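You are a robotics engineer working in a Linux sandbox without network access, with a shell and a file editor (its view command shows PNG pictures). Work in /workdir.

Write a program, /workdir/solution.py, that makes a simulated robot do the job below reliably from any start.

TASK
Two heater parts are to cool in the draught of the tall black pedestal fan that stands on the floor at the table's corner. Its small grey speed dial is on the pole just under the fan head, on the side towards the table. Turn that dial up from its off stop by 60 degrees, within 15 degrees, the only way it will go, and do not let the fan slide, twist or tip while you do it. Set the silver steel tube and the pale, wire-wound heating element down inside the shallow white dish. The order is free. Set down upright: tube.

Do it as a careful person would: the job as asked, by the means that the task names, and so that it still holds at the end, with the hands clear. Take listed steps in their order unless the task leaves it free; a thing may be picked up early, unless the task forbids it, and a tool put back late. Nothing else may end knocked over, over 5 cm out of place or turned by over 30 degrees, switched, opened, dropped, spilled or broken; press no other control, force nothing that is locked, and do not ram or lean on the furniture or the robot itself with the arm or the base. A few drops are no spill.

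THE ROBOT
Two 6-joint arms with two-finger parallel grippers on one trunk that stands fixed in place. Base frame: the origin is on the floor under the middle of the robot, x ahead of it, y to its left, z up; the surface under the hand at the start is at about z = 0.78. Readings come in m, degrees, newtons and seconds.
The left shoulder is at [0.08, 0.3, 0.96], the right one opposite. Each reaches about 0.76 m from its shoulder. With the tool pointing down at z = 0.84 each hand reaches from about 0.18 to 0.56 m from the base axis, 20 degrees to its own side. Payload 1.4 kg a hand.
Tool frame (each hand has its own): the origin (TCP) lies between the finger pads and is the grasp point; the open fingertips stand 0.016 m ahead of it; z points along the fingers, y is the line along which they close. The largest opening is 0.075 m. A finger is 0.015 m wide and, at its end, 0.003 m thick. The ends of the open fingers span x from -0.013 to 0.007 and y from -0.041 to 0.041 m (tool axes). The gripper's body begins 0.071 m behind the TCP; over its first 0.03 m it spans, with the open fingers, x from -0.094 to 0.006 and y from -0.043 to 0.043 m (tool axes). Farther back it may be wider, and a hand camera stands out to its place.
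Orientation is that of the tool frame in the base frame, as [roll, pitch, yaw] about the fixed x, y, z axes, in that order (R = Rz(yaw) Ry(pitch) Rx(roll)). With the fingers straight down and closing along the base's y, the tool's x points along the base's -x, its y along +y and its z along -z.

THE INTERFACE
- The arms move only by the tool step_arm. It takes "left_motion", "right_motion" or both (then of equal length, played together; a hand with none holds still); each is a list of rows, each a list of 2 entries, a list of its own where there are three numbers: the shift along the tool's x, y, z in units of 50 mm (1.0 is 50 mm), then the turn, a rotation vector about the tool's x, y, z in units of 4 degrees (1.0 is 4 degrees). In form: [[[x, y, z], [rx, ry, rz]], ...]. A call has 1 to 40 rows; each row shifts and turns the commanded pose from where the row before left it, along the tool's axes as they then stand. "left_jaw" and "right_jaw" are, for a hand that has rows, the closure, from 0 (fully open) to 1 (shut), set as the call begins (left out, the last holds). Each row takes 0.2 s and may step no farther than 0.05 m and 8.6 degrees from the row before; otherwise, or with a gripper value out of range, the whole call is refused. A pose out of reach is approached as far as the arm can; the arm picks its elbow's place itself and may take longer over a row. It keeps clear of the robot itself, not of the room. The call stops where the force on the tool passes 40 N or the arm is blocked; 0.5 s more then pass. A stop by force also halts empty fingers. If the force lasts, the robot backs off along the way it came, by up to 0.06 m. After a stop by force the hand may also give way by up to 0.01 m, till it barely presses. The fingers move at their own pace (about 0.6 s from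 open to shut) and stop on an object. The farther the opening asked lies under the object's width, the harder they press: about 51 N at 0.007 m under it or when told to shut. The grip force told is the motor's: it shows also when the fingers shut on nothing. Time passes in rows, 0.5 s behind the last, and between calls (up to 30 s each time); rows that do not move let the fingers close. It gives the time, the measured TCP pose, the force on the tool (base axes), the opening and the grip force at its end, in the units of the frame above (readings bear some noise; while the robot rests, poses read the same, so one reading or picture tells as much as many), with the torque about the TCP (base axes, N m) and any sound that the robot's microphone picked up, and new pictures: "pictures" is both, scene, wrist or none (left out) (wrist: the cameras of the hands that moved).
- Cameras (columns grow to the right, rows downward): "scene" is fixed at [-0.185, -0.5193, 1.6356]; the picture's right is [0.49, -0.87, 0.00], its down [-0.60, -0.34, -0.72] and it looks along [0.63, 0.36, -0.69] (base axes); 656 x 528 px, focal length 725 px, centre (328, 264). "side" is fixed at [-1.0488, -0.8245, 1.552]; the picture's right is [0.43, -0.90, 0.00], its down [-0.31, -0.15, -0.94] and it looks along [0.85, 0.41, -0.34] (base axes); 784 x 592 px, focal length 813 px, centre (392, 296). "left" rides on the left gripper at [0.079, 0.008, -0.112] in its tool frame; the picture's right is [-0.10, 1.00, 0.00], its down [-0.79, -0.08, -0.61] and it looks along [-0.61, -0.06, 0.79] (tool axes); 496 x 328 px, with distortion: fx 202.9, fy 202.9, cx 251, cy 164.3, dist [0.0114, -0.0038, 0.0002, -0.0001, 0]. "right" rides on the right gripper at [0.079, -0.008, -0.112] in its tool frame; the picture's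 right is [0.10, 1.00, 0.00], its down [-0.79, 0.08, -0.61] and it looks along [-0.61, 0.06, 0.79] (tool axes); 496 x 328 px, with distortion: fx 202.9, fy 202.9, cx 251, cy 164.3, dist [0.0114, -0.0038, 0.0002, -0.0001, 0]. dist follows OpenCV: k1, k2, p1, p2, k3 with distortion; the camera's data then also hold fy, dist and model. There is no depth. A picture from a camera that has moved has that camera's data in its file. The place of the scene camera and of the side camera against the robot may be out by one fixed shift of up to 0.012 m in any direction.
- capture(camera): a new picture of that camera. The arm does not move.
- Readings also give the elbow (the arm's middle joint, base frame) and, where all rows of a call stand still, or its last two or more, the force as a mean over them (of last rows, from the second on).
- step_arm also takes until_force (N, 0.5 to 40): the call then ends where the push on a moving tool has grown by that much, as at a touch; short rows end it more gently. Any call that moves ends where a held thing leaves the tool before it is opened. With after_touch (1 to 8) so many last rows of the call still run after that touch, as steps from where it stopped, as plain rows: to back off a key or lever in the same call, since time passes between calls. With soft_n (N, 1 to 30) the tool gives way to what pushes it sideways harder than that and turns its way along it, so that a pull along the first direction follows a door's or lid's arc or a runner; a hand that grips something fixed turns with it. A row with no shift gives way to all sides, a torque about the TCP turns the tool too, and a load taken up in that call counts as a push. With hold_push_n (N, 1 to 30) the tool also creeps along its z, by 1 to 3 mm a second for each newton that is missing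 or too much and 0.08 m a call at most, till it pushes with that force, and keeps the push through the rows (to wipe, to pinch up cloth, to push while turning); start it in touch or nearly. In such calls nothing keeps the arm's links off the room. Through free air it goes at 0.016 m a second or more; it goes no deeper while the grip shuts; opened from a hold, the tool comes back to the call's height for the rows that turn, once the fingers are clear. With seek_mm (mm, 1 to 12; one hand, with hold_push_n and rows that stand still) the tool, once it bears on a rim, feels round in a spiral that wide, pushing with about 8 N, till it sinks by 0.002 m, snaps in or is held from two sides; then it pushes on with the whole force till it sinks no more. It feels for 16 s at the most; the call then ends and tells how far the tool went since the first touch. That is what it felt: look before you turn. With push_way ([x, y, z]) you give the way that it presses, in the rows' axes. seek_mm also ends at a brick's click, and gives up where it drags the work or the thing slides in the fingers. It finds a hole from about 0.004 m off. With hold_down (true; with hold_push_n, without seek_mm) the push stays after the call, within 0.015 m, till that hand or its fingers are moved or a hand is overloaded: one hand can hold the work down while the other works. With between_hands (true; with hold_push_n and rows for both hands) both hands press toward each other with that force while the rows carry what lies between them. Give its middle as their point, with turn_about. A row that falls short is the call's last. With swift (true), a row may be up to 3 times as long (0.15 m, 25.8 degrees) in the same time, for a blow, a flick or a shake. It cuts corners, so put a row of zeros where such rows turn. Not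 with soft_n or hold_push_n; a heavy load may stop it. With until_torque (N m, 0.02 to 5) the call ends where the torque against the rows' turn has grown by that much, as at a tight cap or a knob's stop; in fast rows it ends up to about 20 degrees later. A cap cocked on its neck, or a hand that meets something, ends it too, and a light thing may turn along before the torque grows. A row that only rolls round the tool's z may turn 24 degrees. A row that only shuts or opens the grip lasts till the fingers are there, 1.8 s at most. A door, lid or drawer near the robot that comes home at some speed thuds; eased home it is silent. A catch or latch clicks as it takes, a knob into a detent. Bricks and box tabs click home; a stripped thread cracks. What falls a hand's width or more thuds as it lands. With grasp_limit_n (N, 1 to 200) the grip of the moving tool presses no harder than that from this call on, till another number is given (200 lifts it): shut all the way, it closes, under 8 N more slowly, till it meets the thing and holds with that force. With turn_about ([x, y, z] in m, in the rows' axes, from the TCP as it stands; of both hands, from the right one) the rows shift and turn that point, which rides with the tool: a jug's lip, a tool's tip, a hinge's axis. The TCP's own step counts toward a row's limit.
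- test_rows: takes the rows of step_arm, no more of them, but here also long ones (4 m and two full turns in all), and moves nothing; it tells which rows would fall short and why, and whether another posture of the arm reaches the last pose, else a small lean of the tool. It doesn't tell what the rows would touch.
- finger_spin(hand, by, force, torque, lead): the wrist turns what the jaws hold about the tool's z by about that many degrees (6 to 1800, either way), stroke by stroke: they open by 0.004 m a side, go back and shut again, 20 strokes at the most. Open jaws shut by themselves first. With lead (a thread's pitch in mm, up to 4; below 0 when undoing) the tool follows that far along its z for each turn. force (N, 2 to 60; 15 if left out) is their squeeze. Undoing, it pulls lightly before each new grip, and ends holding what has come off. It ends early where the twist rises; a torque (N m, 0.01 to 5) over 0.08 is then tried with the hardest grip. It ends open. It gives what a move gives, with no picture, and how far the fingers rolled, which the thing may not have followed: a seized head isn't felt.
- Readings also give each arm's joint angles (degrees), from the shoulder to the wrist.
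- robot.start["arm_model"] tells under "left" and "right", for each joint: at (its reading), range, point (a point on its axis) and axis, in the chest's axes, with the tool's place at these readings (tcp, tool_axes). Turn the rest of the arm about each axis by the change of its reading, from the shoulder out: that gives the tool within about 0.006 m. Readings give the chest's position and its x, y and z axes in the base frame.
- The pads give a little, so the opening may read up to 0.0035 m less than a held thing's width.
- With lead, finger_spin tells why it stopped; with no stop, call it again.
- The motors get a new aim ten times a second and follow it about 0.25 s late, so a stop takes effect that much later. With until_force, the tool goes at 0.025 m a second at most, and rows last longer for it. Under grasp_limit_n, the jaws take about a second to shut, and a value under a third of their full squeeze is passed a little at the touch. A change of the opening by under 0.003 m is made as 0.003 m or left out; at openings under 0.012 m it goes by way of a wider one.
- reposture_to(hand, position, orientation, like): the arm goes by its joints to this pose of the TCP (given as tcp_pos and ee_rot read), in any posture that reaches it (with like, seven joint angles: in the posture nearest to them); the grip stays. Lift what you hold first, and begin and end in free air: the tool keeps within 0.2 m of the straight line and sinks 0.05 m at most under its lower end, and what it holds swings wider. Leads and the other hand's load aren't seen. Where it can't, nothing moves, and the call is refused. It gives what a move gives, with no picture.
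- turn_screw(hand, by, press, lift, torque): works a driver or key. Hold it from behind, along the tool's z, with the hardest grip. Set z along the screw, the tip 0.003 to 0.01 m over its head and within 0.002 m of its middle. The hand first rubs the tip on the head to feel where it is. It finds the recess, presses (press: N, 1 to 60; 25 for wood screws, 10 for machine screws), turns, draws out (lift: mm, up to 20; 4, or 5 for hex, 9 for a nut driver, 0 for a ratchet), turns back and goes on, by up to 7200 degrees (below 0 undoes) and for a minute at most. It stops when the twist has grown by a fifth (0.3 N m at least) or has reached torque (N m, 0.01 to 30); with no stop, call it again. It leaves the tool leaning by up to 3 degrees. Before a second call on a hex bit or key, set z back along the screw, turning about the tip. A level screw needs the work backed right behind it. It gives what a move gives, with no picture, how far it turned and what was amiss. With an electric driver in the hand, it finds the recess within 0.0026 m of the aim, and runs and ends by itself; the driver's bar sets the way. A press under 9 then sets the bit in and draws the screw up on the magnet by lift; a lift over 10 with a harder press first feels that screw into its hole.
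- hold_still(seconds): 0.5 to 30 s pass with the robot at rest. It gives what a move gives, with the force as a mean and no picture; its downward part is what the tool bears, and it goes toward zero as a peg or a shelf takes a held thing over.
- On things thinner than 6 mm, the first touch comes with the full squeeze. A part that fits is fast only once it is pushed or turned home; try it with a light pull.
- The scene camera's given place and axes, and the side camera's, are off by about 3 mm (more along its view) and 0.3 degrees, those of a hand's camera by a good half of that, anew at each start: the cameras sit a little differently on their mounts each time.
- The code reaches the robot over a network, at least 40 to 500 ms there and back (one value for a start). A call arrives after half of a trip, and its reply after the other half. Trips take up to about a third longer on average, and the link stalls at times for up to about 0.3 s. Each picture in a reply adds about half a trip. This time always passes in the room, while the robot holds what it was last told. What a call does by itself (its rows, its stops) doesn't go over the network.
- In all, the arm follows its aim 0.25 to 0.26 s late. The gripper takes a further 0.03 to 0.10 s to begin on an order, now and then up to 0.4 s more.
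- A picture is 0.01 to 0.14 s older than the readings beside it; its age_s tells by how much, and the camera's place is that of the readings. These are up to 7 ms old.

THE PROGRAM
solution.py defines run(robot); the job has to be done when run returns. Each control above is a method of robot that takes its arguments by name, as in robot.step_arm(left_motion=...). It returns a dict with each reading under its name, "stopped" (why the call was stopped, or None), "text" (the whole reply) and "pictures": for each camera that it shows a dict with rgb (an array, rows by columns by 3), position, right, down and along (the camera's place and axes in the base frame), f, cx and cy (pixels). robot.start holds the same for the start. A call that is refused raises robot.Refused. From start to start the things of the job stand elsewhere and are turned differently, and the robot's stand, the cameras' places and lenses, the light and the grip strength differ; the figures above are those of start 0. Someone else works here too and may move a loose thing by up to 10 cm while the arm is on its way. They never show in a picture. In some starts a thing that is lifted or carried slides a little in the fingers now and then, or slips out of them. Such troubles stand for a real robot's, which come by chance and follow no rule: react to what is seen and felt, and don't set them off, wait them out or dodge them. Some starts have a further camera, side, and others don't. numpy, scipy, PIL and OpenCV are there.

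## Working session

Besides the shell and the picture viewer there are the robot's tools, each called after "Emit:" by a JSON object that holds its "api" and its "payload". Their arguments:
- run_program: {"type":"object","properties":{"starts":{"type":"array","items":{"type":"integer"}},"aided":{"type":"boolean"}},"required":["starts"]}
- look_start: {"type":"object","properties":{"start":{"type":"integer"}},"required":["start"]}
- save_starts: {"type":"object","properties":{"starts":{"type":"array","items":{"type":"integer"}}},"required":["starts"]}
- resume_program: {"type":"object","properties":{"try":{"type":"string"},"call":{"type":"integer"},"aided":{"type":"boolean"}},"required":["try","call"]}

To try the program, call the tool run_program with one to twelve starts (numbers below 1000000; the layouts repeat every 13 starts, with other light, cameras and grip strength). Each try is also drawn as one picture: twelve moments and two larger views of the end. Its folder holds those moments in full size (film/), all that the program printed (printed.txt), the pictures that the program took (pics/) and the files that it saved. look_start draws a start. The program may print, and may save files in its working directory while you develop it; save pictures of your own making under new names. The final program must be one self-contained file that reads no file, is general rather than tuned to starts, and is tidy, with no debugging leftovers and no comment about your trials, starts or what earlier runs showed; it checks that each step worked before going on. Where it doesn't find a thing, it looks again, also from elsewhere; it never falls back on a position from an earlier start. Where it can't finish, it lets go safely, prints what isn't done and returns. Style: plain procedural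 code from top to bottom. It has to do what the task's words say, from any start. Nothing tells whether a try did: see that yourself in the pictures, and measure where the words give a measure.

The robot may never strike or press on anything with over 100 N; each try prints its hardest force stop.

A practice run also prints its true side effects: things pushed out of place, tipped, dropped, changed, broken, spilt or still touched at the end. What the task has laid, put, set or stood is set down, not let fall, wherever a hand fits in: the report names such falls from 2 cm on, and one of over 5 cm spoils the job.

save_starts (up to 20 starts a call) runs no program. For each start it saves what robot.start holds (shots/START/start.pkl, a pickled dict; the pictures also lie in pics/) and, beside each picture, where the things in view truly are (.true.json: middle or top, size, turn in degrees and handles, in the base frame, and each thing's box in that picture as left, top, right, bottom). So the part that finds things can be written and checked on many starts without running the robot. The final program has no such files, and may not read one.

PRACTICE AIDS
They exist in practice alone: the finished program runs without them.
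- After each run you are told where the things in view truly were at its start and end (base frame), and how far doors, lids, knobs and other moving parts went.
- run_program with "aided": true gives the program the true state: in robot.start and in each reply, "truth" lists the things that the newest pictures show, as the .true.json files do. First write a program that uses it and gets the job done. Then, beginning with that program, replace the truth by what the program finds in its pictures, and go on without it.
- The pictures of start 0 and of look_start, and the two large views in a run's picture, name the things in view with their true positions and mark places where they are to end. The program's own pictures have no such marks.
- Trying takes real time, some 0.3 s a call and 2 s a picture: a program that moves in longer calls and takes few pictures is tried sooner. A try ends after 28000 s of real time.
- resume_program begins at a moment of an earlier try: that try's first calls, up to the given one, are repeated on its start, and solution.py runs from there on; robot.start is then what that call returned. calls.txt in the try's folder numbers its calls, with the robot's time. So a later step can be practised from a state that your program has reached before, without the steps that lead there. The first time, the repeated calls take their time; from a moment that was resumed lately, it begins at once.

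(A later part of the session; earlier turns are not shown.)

```bash
cd /workdir; ls; ls dev src; wc -l src/*.py final_022.py; diff solution.py final_022.py && echo same
```

```text
dev
final_022.py
mont.py
pics
runs
shots
solution.py
src
src_011
src_012
src_016
src_017
src_020
src_022
src_024
start0
summ.py
v
zoom.py
dev:
__pycache__
a1.py
a10.py
a11.py
a2.py
a3.py
a4.py
a5.py
a6.py
a7.py
a8.py
a9.py
build.py
bundle.pkl
bundle.py
bundle2.pkl
bundle3.pkl
bundle3.py
bundle4.pkl
bundle4.py
c1.py
c2.py
c3.py
c4.py
c5.py
c5a.txt
c5b.txt
c6.py
c7.py
c7a.txt
c7b.txt
core.py
d1.py
d2.py
dialplan.py
e1.py
e2.py
e3.py
e4.py
e5.py
e6.py
e7.py
e8.py
ed.py
edit.py
el1.py
el2.pkl
el2.py
el3.py
err_002_start0.pkl
err_004_start0.pkl
errstudy.py
ex.py
f1.py
f2.py
fc.py
fe1.py
final.py
fs.py
ft.py
fv.py
g1.py
g2.py
g3.py
g5.py
g6.py
g7.py
harness.py
k1.py
l1.py
l2.py
l3.py
l4.py
l5.py
lag.py
lc.py
ld.py
ld2.py
le.py
lib.py
lk.py
lr.py
lr2.py
ls1.py
ls2.py
lt.py
lv.py
lv2.py
ly1.py
ly2.py
ly3.py
ly4.py
lying.pkl
m1.py
m2.py
m3.py
main.py
mv.py
pp.py
pt1.py
pt2.py
pt3.py
pt4.py
ptr.pkl
ptr2.pkl
pv.py
run10.sh
s1.py
s2.py
scan.py
show.py
solution_drop.py
solution_lying.py
solution_res46.py
solution_topple.py
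solution_wrap.py
st1.py
t1.py
t10.py
t11.py
t12.py
t2.py
t3.py
t4.py
t5.py
t6.py
t7.py
t8.py
t9.py
tr.py
tv.py
v1.py
v2.py
v3.py
v4.py
vis.py
z1.py
z2.py
z3.py

src:
p1.py
p2.py
p3.py
p3b.py
p4.py
p5.py
p6.py
p9.py
   304 src/p1.py
   502 src/p2.py
   200 src/p3.py
   237 src/p3b.py
   121 src/p4.py
   126 src/p5.py
   204 src/p6.py
     8 src/p9.py
  1652 final_022.py
  3354 total
same
```

```bash
cd /workdir; cat src/p5*.py
```

```text
# ---------------------------------------------------------------- choosing the grips and the spots
# A step takes a part to the dish, or to a spot on the bench where it can be gripped better. There a toppled tube may be
# laid on its side, and an element that has rolled over is set on an edge, from which it tips on to its next face.
# Eight numbers from -1 to 1 choose how: the tool's tilt, the grip's place along the part, the side that the tool comes
# from, the spot's x, y and yaw, the sidestep and the skew.

PART_WIDTH = {"element": 0.028, "tube": 2 * TUBE_RADIUS}
TAKE_ROOM, LEAVE_ROOM, HOVER, GRIP_FORCE = 0.028, 0.02, 0.07, 25
MARGINS = {"fan": (0.012, 0.05), "bench": (0.005, 0.035), "dish": (0.002, 0.025), "element": (0.004, 0.035), "tube": (0.005, 0.04)}


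def grip_of(name, goal, pose, choice):
    """The tool's pose in the frame of a part that stands or lies like this."""
    tilt, along, side = 70 * choice[..., 0], choice[..., 1:2], 180 * choice[..., 2]
    if name == "element":
        height = 0.029 if goal == "edge" else 0.022
        return frame(turn(Z, 180 * np.round(side / 180)) @ turn(Y, 180 - tilt), 0.03 * along * X + height * Z)
    if toppled(name, pose):
        way = np.where(side < 0, -1, 1)
        return frame(turn(Z, -90 * way) @ turn(Y, 180 - way * (90 + tilt)), (0.052 + 0.035 * along) * Z + 0.004 * Y)
    return frame(turn(Z, side) @ turn(Y, 180 - tilt), (0.064 + 0.018 * along) * Z)


def open_grip(job, name, goal, pose, choice):
    """The tool's pose in the part's frame before the jaws shut, and their opening. A fallen part may lie against
    something: they then come down off its middle and draw it away. One that lies crosswise far out can only be taken
    askew, to be brought nearer."""
    grip, opening = grip_of(name, goal, pose, choice), PART_WIDTH[name] + TAKE_ROOM
    sidestep = 0.02 if toppled(name, pose) else 0.01 * (name == "element" and name in job["fallen"])
    if goal == "nearer":
        grip[..., :3, :3], opening = turn(Y if name == "tube" else Z, 45 * choice[..., 7]) @ grip[..., :3, :3], FULL_OPENING
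    return grip @ shift(sidestep * choice[..., 6:7] * Y), opening


def spot_of(job, name, goal, choice):
    x, y, yaw = np.moveaxis(choice[..., 3:6], -1, 0)
    if goal == "dish":
        return place(job, goal) @ flat(0.07 * x, 0.05 * y, 180 * yaw, DISH_FLOOR)
    spot = place(job, "bench") @ flat(0.35 + 0.27 * x, 0.1 * y - 0.18, 180 * yaw, 0)
    return spot @ {"bench": np.eye(4), "side": lying(name), "nearer": lying(name), "edge": ON_EDGE}[goal]


def backed(pose, metres):
    """The tool drawn back from a pose: between straight up and along its fingers, or along them if one is underneath."""
    return shift(metres * unit(Z * (np.abs(pose[..., 2:3, 1]) < 0.6) - pose[..., :3, 2])) @ pose


def strains(job, hand, steps, choices):
    """For each row of choices, how tight each of its margins is: 0 is ample, 1 is the least that will do."""
    def strain(margin, least, ample):
        return np.maximum(ample - margin, 0) / (ample - least)

    def room_from(other, centres, radii):
        return gap(object_obstacles(other, np.eye(4), 0), carry(inverse(where[other]), centres), radii)

    where, rows = {name: place(job, name) for name in job["known"]}, []
    for index, ((name, goal), choice) in enumerate(zip(steps, np.swapaxes(choices, 0, 1))):
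        in_hand, others = index == 0 and name == job["held"], [other for other in where if other != name]
        grip = job["grip"] if in_hand else grip_of(name, goal, where[name], choice)
        spot, balls = spot_of(job, name, goal, choice), thing_balls(name)
        start, jaws = open_grip(job, name, goal, where[name], choice)
        ends = [(spot @ grip, PART_WIDTH[name] + LEAVE_ROOM, 0.05)] + [(where[name] @ start, jaws, 0.07)] * (not in_hand)
        for pose, opening, back in ends:
            poses = np.array([pose, shift(HOVER * Z) @ pose, backed(pose, back)])
            q, margin = reach_margin(job, hand, poses)
            centres, radii = body_balls(hand, q, opening)
            fingertips = np.linalg.norm(centres - poses[..., None, :3, 3], axis=-1, keepdims=True) < 0.045
            rows += [strain(margin.min(0), 5, 35), strain(gap(own_body(job, hand), centres, radii).min(0), 0, 0.04)]
            for other in others:
                points = centres + 0.025 * Z * fingertips if other == "bench" else centres
                rows.append(strain(room_from(other, points, radii).min(0), *MARGINS[other]))
        if goal == "nearer" and not in_hand:
            way_in = np.array([backed(where[name] @ start, back) for back in (0, 0.012, 0.024)])
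            fingers = hand_balls(hand, jaws)
            rows.append(strain(room_from(name, carry(way_in, fingers[:, :3]), fingers[:, 3]).min(0), 0, 0.015))
        for other in [other for other in others if other in THINGS and other != goal]:
            rows.append(strain(room_from(other, carry(spot, balls[:, :3]), balls[:, 3]), *MARGINS[other]))
        walls = wall_gap(inverse(where["dish"]) @ spot, name)
        rows.append(strain(walls, 0.004, 0.028) if goal == "dish" else strain(-walls, 0, 0.05))
        rows += [0.7 * np.abs(choice[:, 1]), 0.8 * np.abs(choice[:, 6])]
        where[name] = spot @ inverse(ON_EDGE) @ shift(2 * ELEMENT_HALF * Y) if goal == "edge" else spot
    return np.transpose(rows)


def choose(job, hand, steps, seed=None, rounds=50):
    """Breed the best choices for these steps. Returns their cost, their tightest strain, and themselves."""
    rng = job["rng"]
    brood = rng.uniform(-1, 1, (600, len(steps), 8)) if seed is None else seed[None]
    pool, costs = brood[:0], np.zeros(0)
    for niche in np.linspace(0.9 if seed is None else 0, -0.3, rounds):
        pool, costs = np.concatenate([pool, brood]), np.r_[costs, (strains(job, hand, steps, brood) ** 3).sum(1)]
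        pool, costs = pool[np.argsort(costs)[:200]], np.sort(costs)[:200]
        outdone = np.tril(np.abs(pool[:, None] - pool).max((2, 3)) < niche, -1).any(1)
        pool, costs = pool[~outdone][:24], costs[~outdone][:24]
        parents = np.where(rng.random((200, len(steps))) < 0.15, *rng.integers(len(pool), size=(2, 200, 1)))
        sizes = np.exp(rng.uniform(-4, 0.3, (200, len(steps), 1))) * (rng.random((200, len(steps), 8)) < 0.4)
        brood = pool[parents, np.arange(len(steps))] + sizes * rng.normal(size=sizes.shape)
        brood[..., 2::3] = (brood[..., 2::3] + 1) % 2 - 1
        brood = brood.clip(-1, 1)
    return costs[0], strains(job, hand, steps, pool[:1]).max(), pool[0]


def plan_roll(job, hand):
    steps = [("element", "edge"), ("element", "dish")]
    _, tightest, choices = choose(job, hand, steps)
    debug("roll", round(tightest, 2), choices.round(2).tolist())
    return (steps, choices) if tightest < 1.1 else None


def plan_steps(job, hand, parts):
    """The steps and choices that get these parts, or else one of them, into the dish with the most room; None if there
    is too little."""
    direct = [[(name, "dish") for name in order] for order in sorted({tuple(parts), tuple(parts[::-1])})]
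    stages = [(name, "bench") for name in parts] + [(name, "side") for name in parts if toppled(name, place(job, name))]
    plans = []
    for starts in ([[]], [[stage] for stage in stages], [[(name, "nearer")] for name in parts if name in job["fallen"]]):
        for steps in [start + rest for start in starts for rest in direct]:
            cost, tightest, choices = choose(job, hand, steps)
            debug("plan", steps, round(cost, 2), round(tightest, 2), choices.round(2).tolist())
            plans.append((cost + 0.8 * len(steps) + 0.3 * (steps[-1][0] == "element"), tightest, steps, choices))
        cost, tightest, steps, choices = min(plans, key=lambda plan: plan[0] + 5 * (plan[1] > 1))
        if tightest < 0.85:
            break
    if tightest < 1.1:
        return steps, choices
    return None if len(parts) == 1 else plan_steps(job, hand, parts[:1]) or plan_steps(job, hand, parts[1:])
```

```bash
cd /workdir; cat src/p6*.py
```

```text
# ---------------------------------------------------------------- taking a part and setting it down


def near(a, b, metres, degrees):
    distance, angle = apart(a, b)
    return distance < metres and angle < degrees


def holding(job, hand):
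    """Whether the part is still between the fingers. One that has slipped out must be searched for."""
    name = job["held"]
    if name is not None and opening_of(job, hand) < PART_WIDTH[name] - 0.008:
        debug("dropped", job=job, hand=hand)
        below = np.r_[tool_pose(job, hand)[:2, 3], 0, TABLE_Z, 0, 0]
        job["held"], job["belief"] = None, assume(job["belief"], SLOT[name], below, FRESH[name])
        job["fallen"].add(name)
        forget(job, name)
    return job["held"] is not None


def squared(name, grip):
    """The grip as it is once the jaws have centred the part and lined it up with themselves."""
    closing = unit(grip[:3, 1] * ([1, 1, 0] if name == "tube" else Y))
    return frame(rotmat(np.cross(grip[:3, 1], closing)) @ grip[:3, :3], grip[:3, 3] - closing * (closing @ grip[:3, 3]))


def take(job, hand, name, aim, choice):
    """Grip a part and lift it. Returns whether it hangs in the fingers. A toppled tube shows too poorly from close by
    to be searched for afresh."""
    grip, opening = open_grip(job, name, aim, place(job, name), choice)
    planned, wanted = place(job, name) @ grip, [] if toppled(name, place(job, name)) else [name]
    set_jaws(job, hand, opening)
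    if not travel(job, hand, backed(planned, 0.07)):
        return False
    for back in (0.035, 0):
        seen = name in look(job, hand, wanted) or not wanted
        goal = place(job, name) @ grip
        debug("take", back, seen, job=job, hand=hand, goal=goal)
        if not seen or not near(goal, planned, 0.02, 10) or settle(job, hand, backed(goal, back), 0.003) > 0.007:
            break
    else:
        set_jaws(job, hand, 0, 7, grasp_limit_n=GRIP_FORCE)
        debug("shut", job=job, hand=hand, goal=goal)
        if -0.006 < opening_of(job, hand) - PART_WIDTH[name] < (0.03 if aim == "nearer" else 0.006):
            job["held"], job["grip"] = name, squared(name, inverse(place(job, name)) @ tool_pose(job, hand))
            job["set down"].discard(name)
            glide(job, hand, shift(HOVER * Z) @ goal, 0.05)
            debug("lifted", job=job, hand=hand, goal=goal)
            return holding(job, hand)
        set_jaws(job, hand, opening)
    glide(job, hand, backed(planned, 0.07), 0.05)
    forget(job, name)
    return False


def ferry(job, hand, goal):
    """Carry the held part on a level way well within the bench, so that it cannot fall far; failing that, on any way."""
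    now, steps = tool_pose(job, hand), np.linspace(0, 1, 25)
    level = link_frames(hand, np.linspace(*solve_joints(hand, np.array([now, goal])), len(steps)))[3] @ inverse(job["grip"])
    level[:, :3, 3] = np.linspace(level[0, :3, 3], level[-1, :3, 3], len(steps))
    bends = np.stack(combos(*[np.linspace(-0.15, 0.15, 11)] * 2, [0.012, 0.035, 0.06]), -1)
    ways = shift(np.sin(np.pi * steps)[:, None] * bends[:, None]) @ level
    free = leeway(job, hand, ways @ job["grip"], opening_of(job, hand))[0]
    x, y, _ = np.moveaxis(carry(inverse(place(job, "bench")), ways[..., :3, 3]), -1, 0)
    costs = (np.maximum(1 - free / 0.035, 0) ** 2 + 5 * np.maximum(0.1 - np.minimum(x, -y), 0)).mean(1) + np.abs(bends) @ [0.3, 0.3, 5]
    costs[free.min(1) < min(0.015, free[0, 0] - 0.002, free[0, -1] - 0.002)] = np.inf
    debug("ferry", bends[np.argmin(costs)], costs.min().round(2), free[np.argmin(costs)].min().round(3))
    if costs.min() < np.inf and free[0, -1] > 0:
        follow(job, hand, ways[np.argmin(costs)] @ job["grip"])
    else:
        travel(job, hand, goal, 0.008, 0.1)


def lower_to_touch(job, hand, goal):
    """Lower the held part in short steps until it bears on something, which is early if it has slid in the fingers;
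    then ease off. Returns whether it does."""
    height, lag = (tool_pose(job, hand) - goal)[2, 3], 0
    for _ in range(16):
        aim = min(height - 0.009, 0.045)
        stopped = glide(job, hand, shift(aim * Z) @ goal, 0.03)
        height = (tool_pose(job, hand) - goal)[2, 3]
        debug("down", round(aim * 1000), job=job, hand=hand, goal=goal)
        lag = lag + height - aim if height - aim > 0.004 else 0
        if stopped or not holding(job, hand) or height < -0.02:
            break
        if lag > 0.005 + min(max(height - 0.004, 0), 0.006):
            send(job, hand, shift((lag - 0.003) * Z) @ job["command"][hand][None])
            return True
    return False


def let_go(job, hand, spot):
    name, values = job["held"], np.r_[values_of(tool_pose(job, hand) @ inverse(job["grip"]))[:3], values_of(spot)[3:]]
    job["held"], job["belief"] = None, assume(job["belief"], SLOT[name], values, FRESH[name])
    job["set down"].add(name)
    if spot[2, 2] > 0.99:
        job["fallen"].discard(name)
    set_jaws(job, hand, opening_of(job, hand) + LEAVE_ROOM - 0.002, 4)
    debug("open", job=job, hand=hand)
    glide(job, hand, backed(tool_pose(job, hand), 0.06), 0.04)
    if name == "element" and name in job["fallen"]:
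        forget(job, name)


def put(job, hand, steps, choices):
    """Carry the held part to its spot, watching the dish, and set it down; failing that, where it was taken."""
    origin, touching = place(job, steps[0][0]), False
    for attempt in range(14):
        dish = place(job, "dish")
        look(job, hand, ["dish"], "both")
        if job["held"] is None:
            return
        moved = "dish" not in job["known"] or not near(dish, place(job, "dish"), 0.012, 6)
        if touching and (attempt > 9 or not moved):
            break
        if touching:
            glide(job, hand, shift(HOVER * Z) @ tool_pose(job, hand), 0.05)
        if moved and attempt < 9:
            look_down_at(job, hand, place(job, "dish")[:3, 3], THINGS)
            find_things(job, hand)
        if not holding(job, hand):
            return
        spot = origin
        if "dish" in job["known"] and attempt < 9:
            if attempt == 0 or strains(job, hand, steps, choices[None]).max() > 0.95:
                _, tightest, choices = choose(job, hand, steps, choices, 15)
                if tightest > 1.1:
                    _, tightest, choices = choose(job, hand, steps)
                debug("spot", tightest, choices.round(2).tolist())
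            if strains(job, hand, steps, choices[None]).max() < 1.2:
                spot = spot_of(job, *steps[0], choices[0])
        goal = spot @ job["grip"]
        debug("put", attempt, job=job, hand=hand, goal=goal)
        touching = near(shift(HOVER * Z) @ goal, tool_pose(job, hand), 0.025, 15) and lower_to_touch(job, hand, goal)
        if not touching and holding(job, hand):
            low = (goal - tool_pose(job, hand))[2, 3] + HOVER
            if low > 0.02:
                glide(job, hand, shift(low * Z) @ tool_pose(job, hand), 0.05)
            ferry(job, hand, shift(HOVER * Z) @ goal)
    else:
        lower_to_touch(job, hand, shift((origin @ job["grip"] - tool_pose(job, hand))[2, 3] * Z) @ tool_pose(job, hand))
    if holding(job, hand):
        let_go(job, hand, spot)


def in_dish(job, name):
    if name not in job["known"] or "dish" not in job["known"]:
        return False
    pose = inverse(place(job, "dish")) @ place(job, name)
    return wall_gap(pose, name) > -0.004 and pose[2, 2] > 0.98 and pose[2, 3] < DISH_FLOOR + 0.005


def move_parts(job, hand):
    """Set both parts down in the dish, and see them there."""
    doubts = 0
    for attempt in range(14):
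        find_things(job, hand)
        if "dish" not in job["known"]:
            return
        look_down_at(job, hand, place(job, "dish")[:3, 3], THINGS)
        if "tube" in job["known"] and toppled("tube", place(job, "tube")) and not missing(job):
            examine_tube(job, hand)
        rolled = "element" in job["fallen"] & set(job["known"]) and not missing(job) and examine_element(job, hand)
        if missing(job):
            continue
        parts = [name for name in PARTS if name in job["known"] and not (in_dish(job, name) and name in job["set down"])]
        if not parts or doubts > 1:
            return
        plan = (rolled and attempt < 9 and plan_roll(job, hand)) or plan_steps(job, hand, parts)
        if plan is None:
            doubts += 1
            for name in parts:
                forget(job, name)
        elif take(job, hand, *plan[0][0], plan[1][0]):
            put(job, hand, *plan)


# ---------------------------------------------------------------- the job


def withdraw(job, hand):
    home = shift(0.05 * Z) @ read_pose(job["robot"].start, hand)
    rise(job, hand)
    if leeway(job, hand, home[None], opening_of(job, hand))[0][0] > 0.04:
        travel(job, hand, home)


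def do_job(job):
    """Returns a list of what is not done. The dial comes last, so that no hand works long beside the running fan."""
    if not find_room(job):
        return ["the bench and the fan were not found, so nothing was touched"]
    hand = nearest_hand(carry(place(job, "bench"), np.array([[0.3, -0.18, 0]]))[0])
    move_parts(job, hand)
    dial_hand = choose_dial_grip(job)[1]
    amiss = turn_dial(job)
    withdraw(job, dial_hand)
    move_parts(job, hand)
    withdraw(job, hand)
    return [amiss] * bool(amiss) + [f"the {name} is not set down in the dish" for name in PARTS if not in_dish(job, name)]


def run(robot):
    amiss = do_job(start_job(robot))
    print("Not done: " + "; ".join(amiss) if amiss else "Done: both parts are in the dish and the dial is turned up.")
```

```bash
cd /workdir; cat src/p1.py
```

```text
"""Set the tube and the heating element down in the dish, and turn the fan's dial up by 60 degrees.

Edge models of the bench, the fan and the loose things are fitted to the pictures together with the errors of the arms
and the cameras. Every move is planned round what has been found, and every step is checked by sight or by feel.
"""
import numpy as np
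import cv2
from scipy.sparse import csr_matrix
from scipy.sparse.csgraph import dijkstra
from scipy.spatial import cKDTree
from scipy.spatial.transform import Rotation

# ---------------------------------------------------------------- geometry

X, Y, Z = np.eye(3)
TABLE_Z = 0.78


def turn(axis, angle):
    """Rotation matrices about a unit axis; the angle (degrees) may be an array."""
    a = np.radians(np.asarray(angle, float))[..., None, None]
    k = np.cross(np.eye(3), axis)
    return np.eye(3) + np.sin(a) * k + (1 - np.cos(a)) * (k @ k)


def frame(rot, pos):
    rot, pos = np.asarray(rot, float), np.asarray(pos, float)
    out = np.zeros(np.broadcast_shapes(rot.shape[:-2], pos.shape[:-1]) + (4, 4))
    out[..., :3, :3], out[..., :3, 3], out[..., 3, 3] = rot, pos, 1
    return out


def shift(pos):
    return frame(np.eye(3), pos)


def flat(x, y, yaw, z=TABLE_Z):
    """The frame of something that stands on a level surface."""
    return frame(turn(Z, yaw), np.stack(np.broadcast_arrays(x, y, z), -1))


def inverse(pose):
    rot = np.swapaxes(pose[..., :3, :3], -1, -2)
    return frame(rot, -(rot @ pose[..., :3, 3:])[..., 0])


def carry(pose, points):
    return points @ np.swapaxes(pose[..., :3, :3], -1, -2) + pose[..., None, :3, 3]


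def rotvec(rot):
    return Rotation.from_matrix(rot).as_rotvec()


def rotmat(vec):
    return Rotation.from_rotvec(vec).as_matrix()


def yaw_of(pose):
    return np.degrees(np.arctan2(pose[..., 1, 0], pose[..., 0, 0]))


def unit(v):
    return v / np.maximum(np.linalg.norm(v, axis=-1, keepdims=True), 1e-12)


def between(a, b, s):
    """Poses at the fractions s of the straight way from a to b."""
    s = np.asarray(s, float)[:, None]
    vec = rotvec(a[:3, :3].T @ b[:3, :3])
    return frame(a[:3, :3] @ rotmat(s * vec), a[:3, 3] + s * (b[:3, 3] - a[:3, 3]))


def apart(a, b):
    """Distance (m) and angle (degrees) between poses."""
    cos = ((a[..., :3, :3] * b[..., :3, :3]).sum((-1, -2)) - 1) / 2
    return np.linalg.norm(a[..., :3, 3] - b[..., :3, 3], axis=-1), np.degrees(np.arccos(np.clip(cos, -1, 1)))


def combos(*values):
    return [g.ravel() for g in np.meshgrid(*values, indexing="ij")]


# ---------------------------------------------------------------- the arms

HANDS = ("right", "left")
SIDE = {"right": -1, "left": 1}
UPPER_ARM, FOREARM, FOREARM_OFFSET, WRIST_LINK = 0.264, 0.245, 0.06, 0.074
WRIST_TO_TCP = np.array([0.044, 0, 0.1663])
JOINT_LOW = np.array([-145, -88, 14, -88, -88, -118.0])
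JOINT_HIGH = np.array([145, 118, 175, 88, 88, 118.0])
FULL_OPENING = 0.075


def arm_base(hand):
    return np.array([0.06, 0.3 * SIDE[hand], 0.96])


def link_frames(hand, q):
    """Frames of upper arm, forearm, wrist link and tool for joint angles q (the right arm's signs)."""
    q = np.moveaxis(np.asarray(q, float), -1, 0)
    upper = frame(turn(Z, q[0]), arm_base(hand)) @ frame(turn(Y, q[1]), 0.02 * X)
    fore = upper @ frame(turn(Y, q[2]), UPPER_ARM * Z)
    wrist = fore @ frame(turn(Y, q[3]), FOREARM * Z - FOREARM_OFFSET * X) @ shift(WRIST_LINK * Z)
    tool = wrist @ frame(turn(X, q[4]) @ turn(Z, q[5]), 0 * Z) @ shift(WRIST_TO_TCP)
    return upper, fore, wrist, tool


def joint_margin(q):
    """How many degrees the joints keep from their limits and from a tight fold (below 0: out of reach)."""
    fold = np.maximum(q[..., 1] + 15, 140 - q[..., 2])
    return np.minimum(np.minimum(q - JOINT_LOW, JOINT_HIGH - q).min(-1), fold)


def solve_joints(hand, pose):
    """The joint angles for tool poses."""
    rot = pose[..., :3, :3]
    w = pose[..., :3, 3] - rot @ WRIST_TO_TCP - arm_base(hand)
    q1 = np.degrees(np.arctan2(w[..., 1], w[..., 0]))
    m = turn(Z, -q1) @ rot
    pitch = np.arctan2(m[..., 0, 2], m[..., 2, 2]) % (2 * np.pi)
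    out = np.hypot(w[..., 0], w[..., 1]) - 0.02 - WRIST_LINK * np.sin(pitch)
    up = w[..., 2] - WRIST_LINK * np.cos(pitch)
    fore = np.hypot(FOREARM, FOREARM_OFFSET)
    bend = np.arccos(np.clip((out ** 2 + up ** 2 - UPPER_ARM ** 2 - fore ** 2) / (2 * UPPER_ARM * fore), -1, 1))
    q2 = np.arctan2(out, up) - np.arctan2(fore * np.sin(bend), UPPER_ARM + fore * np.cos(bend))
    q3 = bend + np.arctan2(FOREARM_OFFSET, FOREARM)
    return np.degrees(np.stack([np.radians(q1), q2, q3, pitch - q2 - q3, -np.arcsin(np.clip(m[..., 1, 2], -1, 1)),
                                np.arctan2(m[..., 1, 0], m[..., 1, 1])], -1))


def beads(a, b, n):
    return np.linspace(np.array(a, float), np.array(b, float), n)


def hand_balls(hand, opening):
    """Balls (x, y, z, radius) in the tool frame that cover the gripper."""
    balls = [beads([-0.044, 0, -0.1, 0.034], [-0.044, 0, -0.166, 0.036], 3),
             beads([0.0, 0.008 * SIDE[hand], -0.12, 0.009], [0.06, 0.008 * SIDE[hand], -0.124, 0.009], 4),
             [[0.087, 0.008 * SIDE[hand], -0.122, 0.018]]]
    for s in (-1, 1):
        y = opening / 2
        balls += [beads([-0.005, s * 0.031, -0.076, 0.015], [-0.082, s * 0.031, -0.076, 0.015], 4),
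                  beads([-0.003, s * (y + 0.012), -0.066, 0.013], [-0.082, s * (y + 0.012), -0.066, 0.013], 4),
                  beads([0.003, s * (y + 0.001), 0.013, 0.003], [-0.002, s * (y + 0.009), -0.046, 0.01], 7),
                  beads([-0.006, s * (y + 0.001), 0.011, 0.003], [-0.058, s * (y + 0.009), -0.048, 0.01], 7)]
    return np.vstack(balls + [[[-0.005, 0, -0.076, 0.015], [-0.082, 0, -0.076, 0.015]]])


LINK_BALLS = (beads([0, 0, 0.05, 0.045], [0, 0, UPPER_ARM, 0.052], 5),
              beads([-FOREARM_OFFSET, 0, 0.03, 0.05], [-FOREARM_OFFSET, 0, FOREARM, 0.042], 6),
              np.array([[-0.03, 0, -0.05, 0.036], [-0.04, 0, 0, 0.036], [-0.07, 0, 0, 0.038]]))


def body_balls(hand, q, opening, load=None):
    """Centres and radii of the balls that cover an arm, its gripper and its load."""
    tool_balls = hand_balls(hand, opening) if load is None else np.vstack([hand_balls(hand, opening), load])
    parts = LINK_BALLS + (tool_balls,)
    centres = [carry(f, b[:, :3]) for f, b in zip(link_frames(hand, q), parts)]
    return np.concatenate(centres, -2), np.concatenate([b[:, 3] for b in parts])


# ---------------------------------------------------------------- obstacles: (shape, frame, half sizes, extra room)

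DIAL_Z, DIAL_OUT, DIAL_RADIUS, DIAL_HALF = 0.955, 0.049, 0.0137, 0.0048
POLE_RADIUS, HEAD_Z, CAGE_OUT, CAGE_RADIUS = 0.0167, 1.171, 0.2, 0.29
TUBE_RADIUS, FOOT_RADIUS, TUBE_HEIGHT = 0.0177, 0.0195, 0.0955
ELEMENT_HALF = np.array([0.05, 0.0155, 0.0155])
BENCH_WIDTH, POST = 0.367, ([0.078, -0.36, 0], [0.122, -0.315, 1.2])
END_FOR_END = frame(turn(Y, 180), TUBE_HEIGHT * Z)
ON_EDGE = frame(turn(X, -57), ELEMENT_HALF * Y) @ shift(-ELEMENT_HALF * Y)
DISH_HALF, DISH_HEIGHT, DISH_WALL, DISH_FLOOR = np.array([0.095, 0.075]), 0.034, 0.0095, 0.004


def block(pose, low, high, room=0.0):
    low, high = np.array(low, float), np.array(high, float)
    return "block", pose @ shift((low + high) / 2), (high - low) / 2, room


def rod(pose, radius, low, high, room=0.0):
    return "rod", pose @ shift((low + high) / 2 * Z), np.array([radius, radius, (high - low) / 2]), room


def object_obstacles(name, pose, room):
    """The fan's frame is on the floor under the pole, with x the way that it blows. The bench's is at the corner of its
    top, with x along the edge that faces the fan. A loose thing's is in the middle of its underside."""
    if name == "fan":
        head = pose @ frame(turn(Y, 90), HEAD_Z * Z)
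        return [rod(pose, POLE_RADIUS, 0, HEAD_Z, room), block(pose, [-0.02, -0.02, 0.91], [0.02, 0.02, 1.0], room + 0.01),
                rod(head, 0.0675, -0.115, 0.12, room), ("cage", *rod(head, CAGE_RADIUS, CAGE_OUT - 0.08, CAGE_OUT + 0.08, room)[1:])]
    if name == "bench":
        return [block(pose, [0, -1.2, -0.8], [2.5, 0, 0]), block(pose, *POST, room),
                block(pose, [0, -0.9, 0.48], [2.5, -0.327, 0.55], room)]
    if name == "tube":
        return [rod(pose, TUBE_RADIUS + 0.001, 0, TUBE_HEIGHT, room)]
    if name == "element":
        return [block(pose, -ELEMENT_HALF * [1, 1, 0], ELEMENT_HALF * [1, 1, 2], room)]
    (a, b), w, h = DISH_HALF, DISH_WALL, DISH_HEIGHT
    return [block(pose, [-a, -b, 0], [a, w - b, h], room), block(pose, [-a, b - w, 0], [a, b, h], room),
            block(pose, [-a, -b, 0], [w - a, b, h], room), block(pose, [a - w, -b, 0], [a, b, h], room)]


def thing_balls(name):
    """Balls that cover a part, in its own frame."""
    if name == "tube":
        return beads([0, 0, 0.017, 0.021], [0, 0, TUBE_HEIGHT - 0.015, 0.02], 5)
    return beads([-0.036, 0, ELEMENT_HALF[2], 0.02], [0.036, 0, ELEMENT_HALF[2], 0.02], 5)


def lying(name, slope=0):
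    """A part's frame when it lies along x with its middle over the origin, at this slope with its low end on the ground."""
    length, radius, down = (TUBE_HEIGHT, FOOT_RADIUS, TUBE_HEIGHT / 2) if name == "tube" else ELEMENT_HALF * [2, 1, 1]
    height = length / 2 * np.abs(np.sin(np.radians(slope))) + radius * np.cos(np.radians(slope))
    on_side = turn(Z, 90) @ turn(X, 90) if name == "tube" else np.eye(3)
    return frame(turn(Y, slope) @ on_side, np.multiply.outer(height, Z)) @ shift(-down * Z)


def toppled(name, poses):
    return name == "tube" and np.all(poses[..., 2, 2] < 0.95)


def wall_gap(poses, name):
    """How far a part keeps inside the walls, at these poses in the dish's frame."""
    shape = lathe((FOOT_RADIUS, 0), (TUBE_RADIUS, TUBE_HEIGHT)) if name == "tube" else rectangle(*ELEMENT_HALF)
    return (DISH_HALF - DISH_WALL - np.abs(carry(poses, shape)[..., :2])).min((-1, -2))


def arm_obstacles(hand, q, room):
    upper, fore, wrist, tool = link_frames(hand, q)
    return [rod(upper, 0.052, -0.05, UPPER_ARM + 0.05, room), block(wrist, [-0.1, -0.04, -0.1], [0.01, 0.04, 0.04], room),
            rod(fore @ shift(-FOREARM_OFFSET * X), 0.05, -0.02, FOREARM + 0.04, room),
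            block(tool, [-0.095, -0.06, -0.2], [0.1, 0.06, 0.016], room)]


DECK = block(np.eye(4), [-0.1, -0.43, 0.81], [0.155, 0.43, 0.87], 0.005)
MAST = rod(shift([-0.02, 0, 0]), 0.05, 0, 1.7, 0.02)


def distance(obstacle, points):
    shape, pose, half, room = obstacle
    x, y, z = np.abs(np.tensordot(pose[:3, :3], points - pose[:3, 3], (0, -1)))
    if shape == "block":
        beyond = [x - half[0], y - half[1], z - half[2]]
    else:
        radius = np.sqrt(x * x + y * y)
        depth = half[2] if shape == "rod" else np.interp(radius, [0.145, 0.235, 0.29], [0.08, 0.062, 0.02])
        beyond = [radius - half[0], z - depth]
    return np.sqrt(sum(np.maximum(d, 0) ** 2 for d in beyond)) + np.minimum(np.max(beyond, 0), 0) - room


def gap(obstacles, centres, radii, most=0.05):
    """The least distance between sets of balls and the obstacles, counted up to a limit."""
    points, sizes = centres.reshape(-1, 3), np.broadcast_to(radii, centres.shape[:-1]).ravel()
    columns, margins = np.ascontiguousarray(points.T, np.float32), (sizes + most).astype(np.float32)
    least = np.full(len(points), most)
    for obstacle in obstacles:
        _, pose, half, room = obstacle
        bounds = zip(columns, pose[:3, 3].tolist(), (np.abs(pose[:3, :3]) @ half + room).tolist())
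        near = np.flatnonzero(np.all([np.abs(c - middle) - extent < margins for c, middle, extent in bounds], 0))
        least[near] = np.minimum(least[near], distance(obstacle, points[near]) - sizes[near])
    return least.reshape(centres.shape[:-1]).min(-1)


def clearance(hand, q, opening, obstacles, load=None):
    return gap(obstacles, *body_balls(hand, q, opening, load))


def plan_joint_path(hand, start, goal, opening, obstacles, load=None, wish=0.03):
    """Tool poses along a clear way through joint space, found in a random road map; None if there is none."""
    weight, ends = np.array([1, 1, 0.8, 0.5, 0.4, 0.25]) / 120, np.array([start, goal])
    end_gaps = clearance(hand, ends, opening, obstacles, load)
    least = min(end_gaps.min() - 0.002, 0.005)

    def best_route(nodes, i, j, checks):
        way = np.linspace(nodes[i], nodes[j], checks + 2)[1:-1]
        free = clearance(hand, way, opening, obstacles, load)
        crowding = (np.maximum(1 - free / wish, 0) ** 2).mean(0)
        cost = 0.005 + np.linalg.norm((nodes[i] - nodes[j]) * weight, axis=-1) * (1 + 10 * crowding)
        clear = (free.min(0) > least) & (joint_margin(way).min(0) > -3)
        graph = csr_matrix((cost[clear], (i[clear], j[clear])), (len(nodes), len(nodes)))
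        before, route = dijkstra(graph, False, len(nodes) - 1, True)[1], [0]
        while before[route[-1]] >= 0:
            route.append(before[route[-1]])
        return nodes[route] if len(route) > 1 else None

    direct, rng = np.linspace(start, goal, 40), np.random.default_rng(0)
    enough = np.clip(np.linspace(*end_gaps, 40) - 0.003, least, wish)
    if np.all(clearance(hand, direct, opening, obstacles, load) > enough) and joint_margin(direct).min() > -3:
        return link_frames(hand, direct)[3]
    for count in (250, 500, 800):
        nodes = start + rng.uniform(-0.3, 1.3, (6 * count, 1)).clip(0, 1) * (goal - start)
        nodes += rng.normal(size=nodes.shape) * rng.uniform(3, 35, (len(nodes), 1)) * [0.5, 1, 1, 1, 1, 1]
        nodes = nodes[(joint_margin(nodes) > 8) & (nodes[:, 2] > 40)]
        nodes = nodes[clearance(hand, nodes, opening, obstacles, load) > least + 0.01]
        nodes = np.vstack([start, nodes[:count], goal])
        j = cKDTree(nodes * weight).query(nodes * weight, min(12, len(nodes)))[1]
        pairs = np.unique(np.sort(np.c_[np.repeat(j[:, 0], j.shape[1] - 1), j[:, 1:].ravel()], 1), axis=0)
        route = best_route(nodes, *pairs.T, 4)
        if route is not None:
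            route = best_route(route, *np.triu_indices(len(route), 1), 40)
        if route is not None:
            return link_frames(hand, np.vstack([np.linspace(a, b, 30) for a, b in zip(route, route[1:])]))[3]
    return None
```

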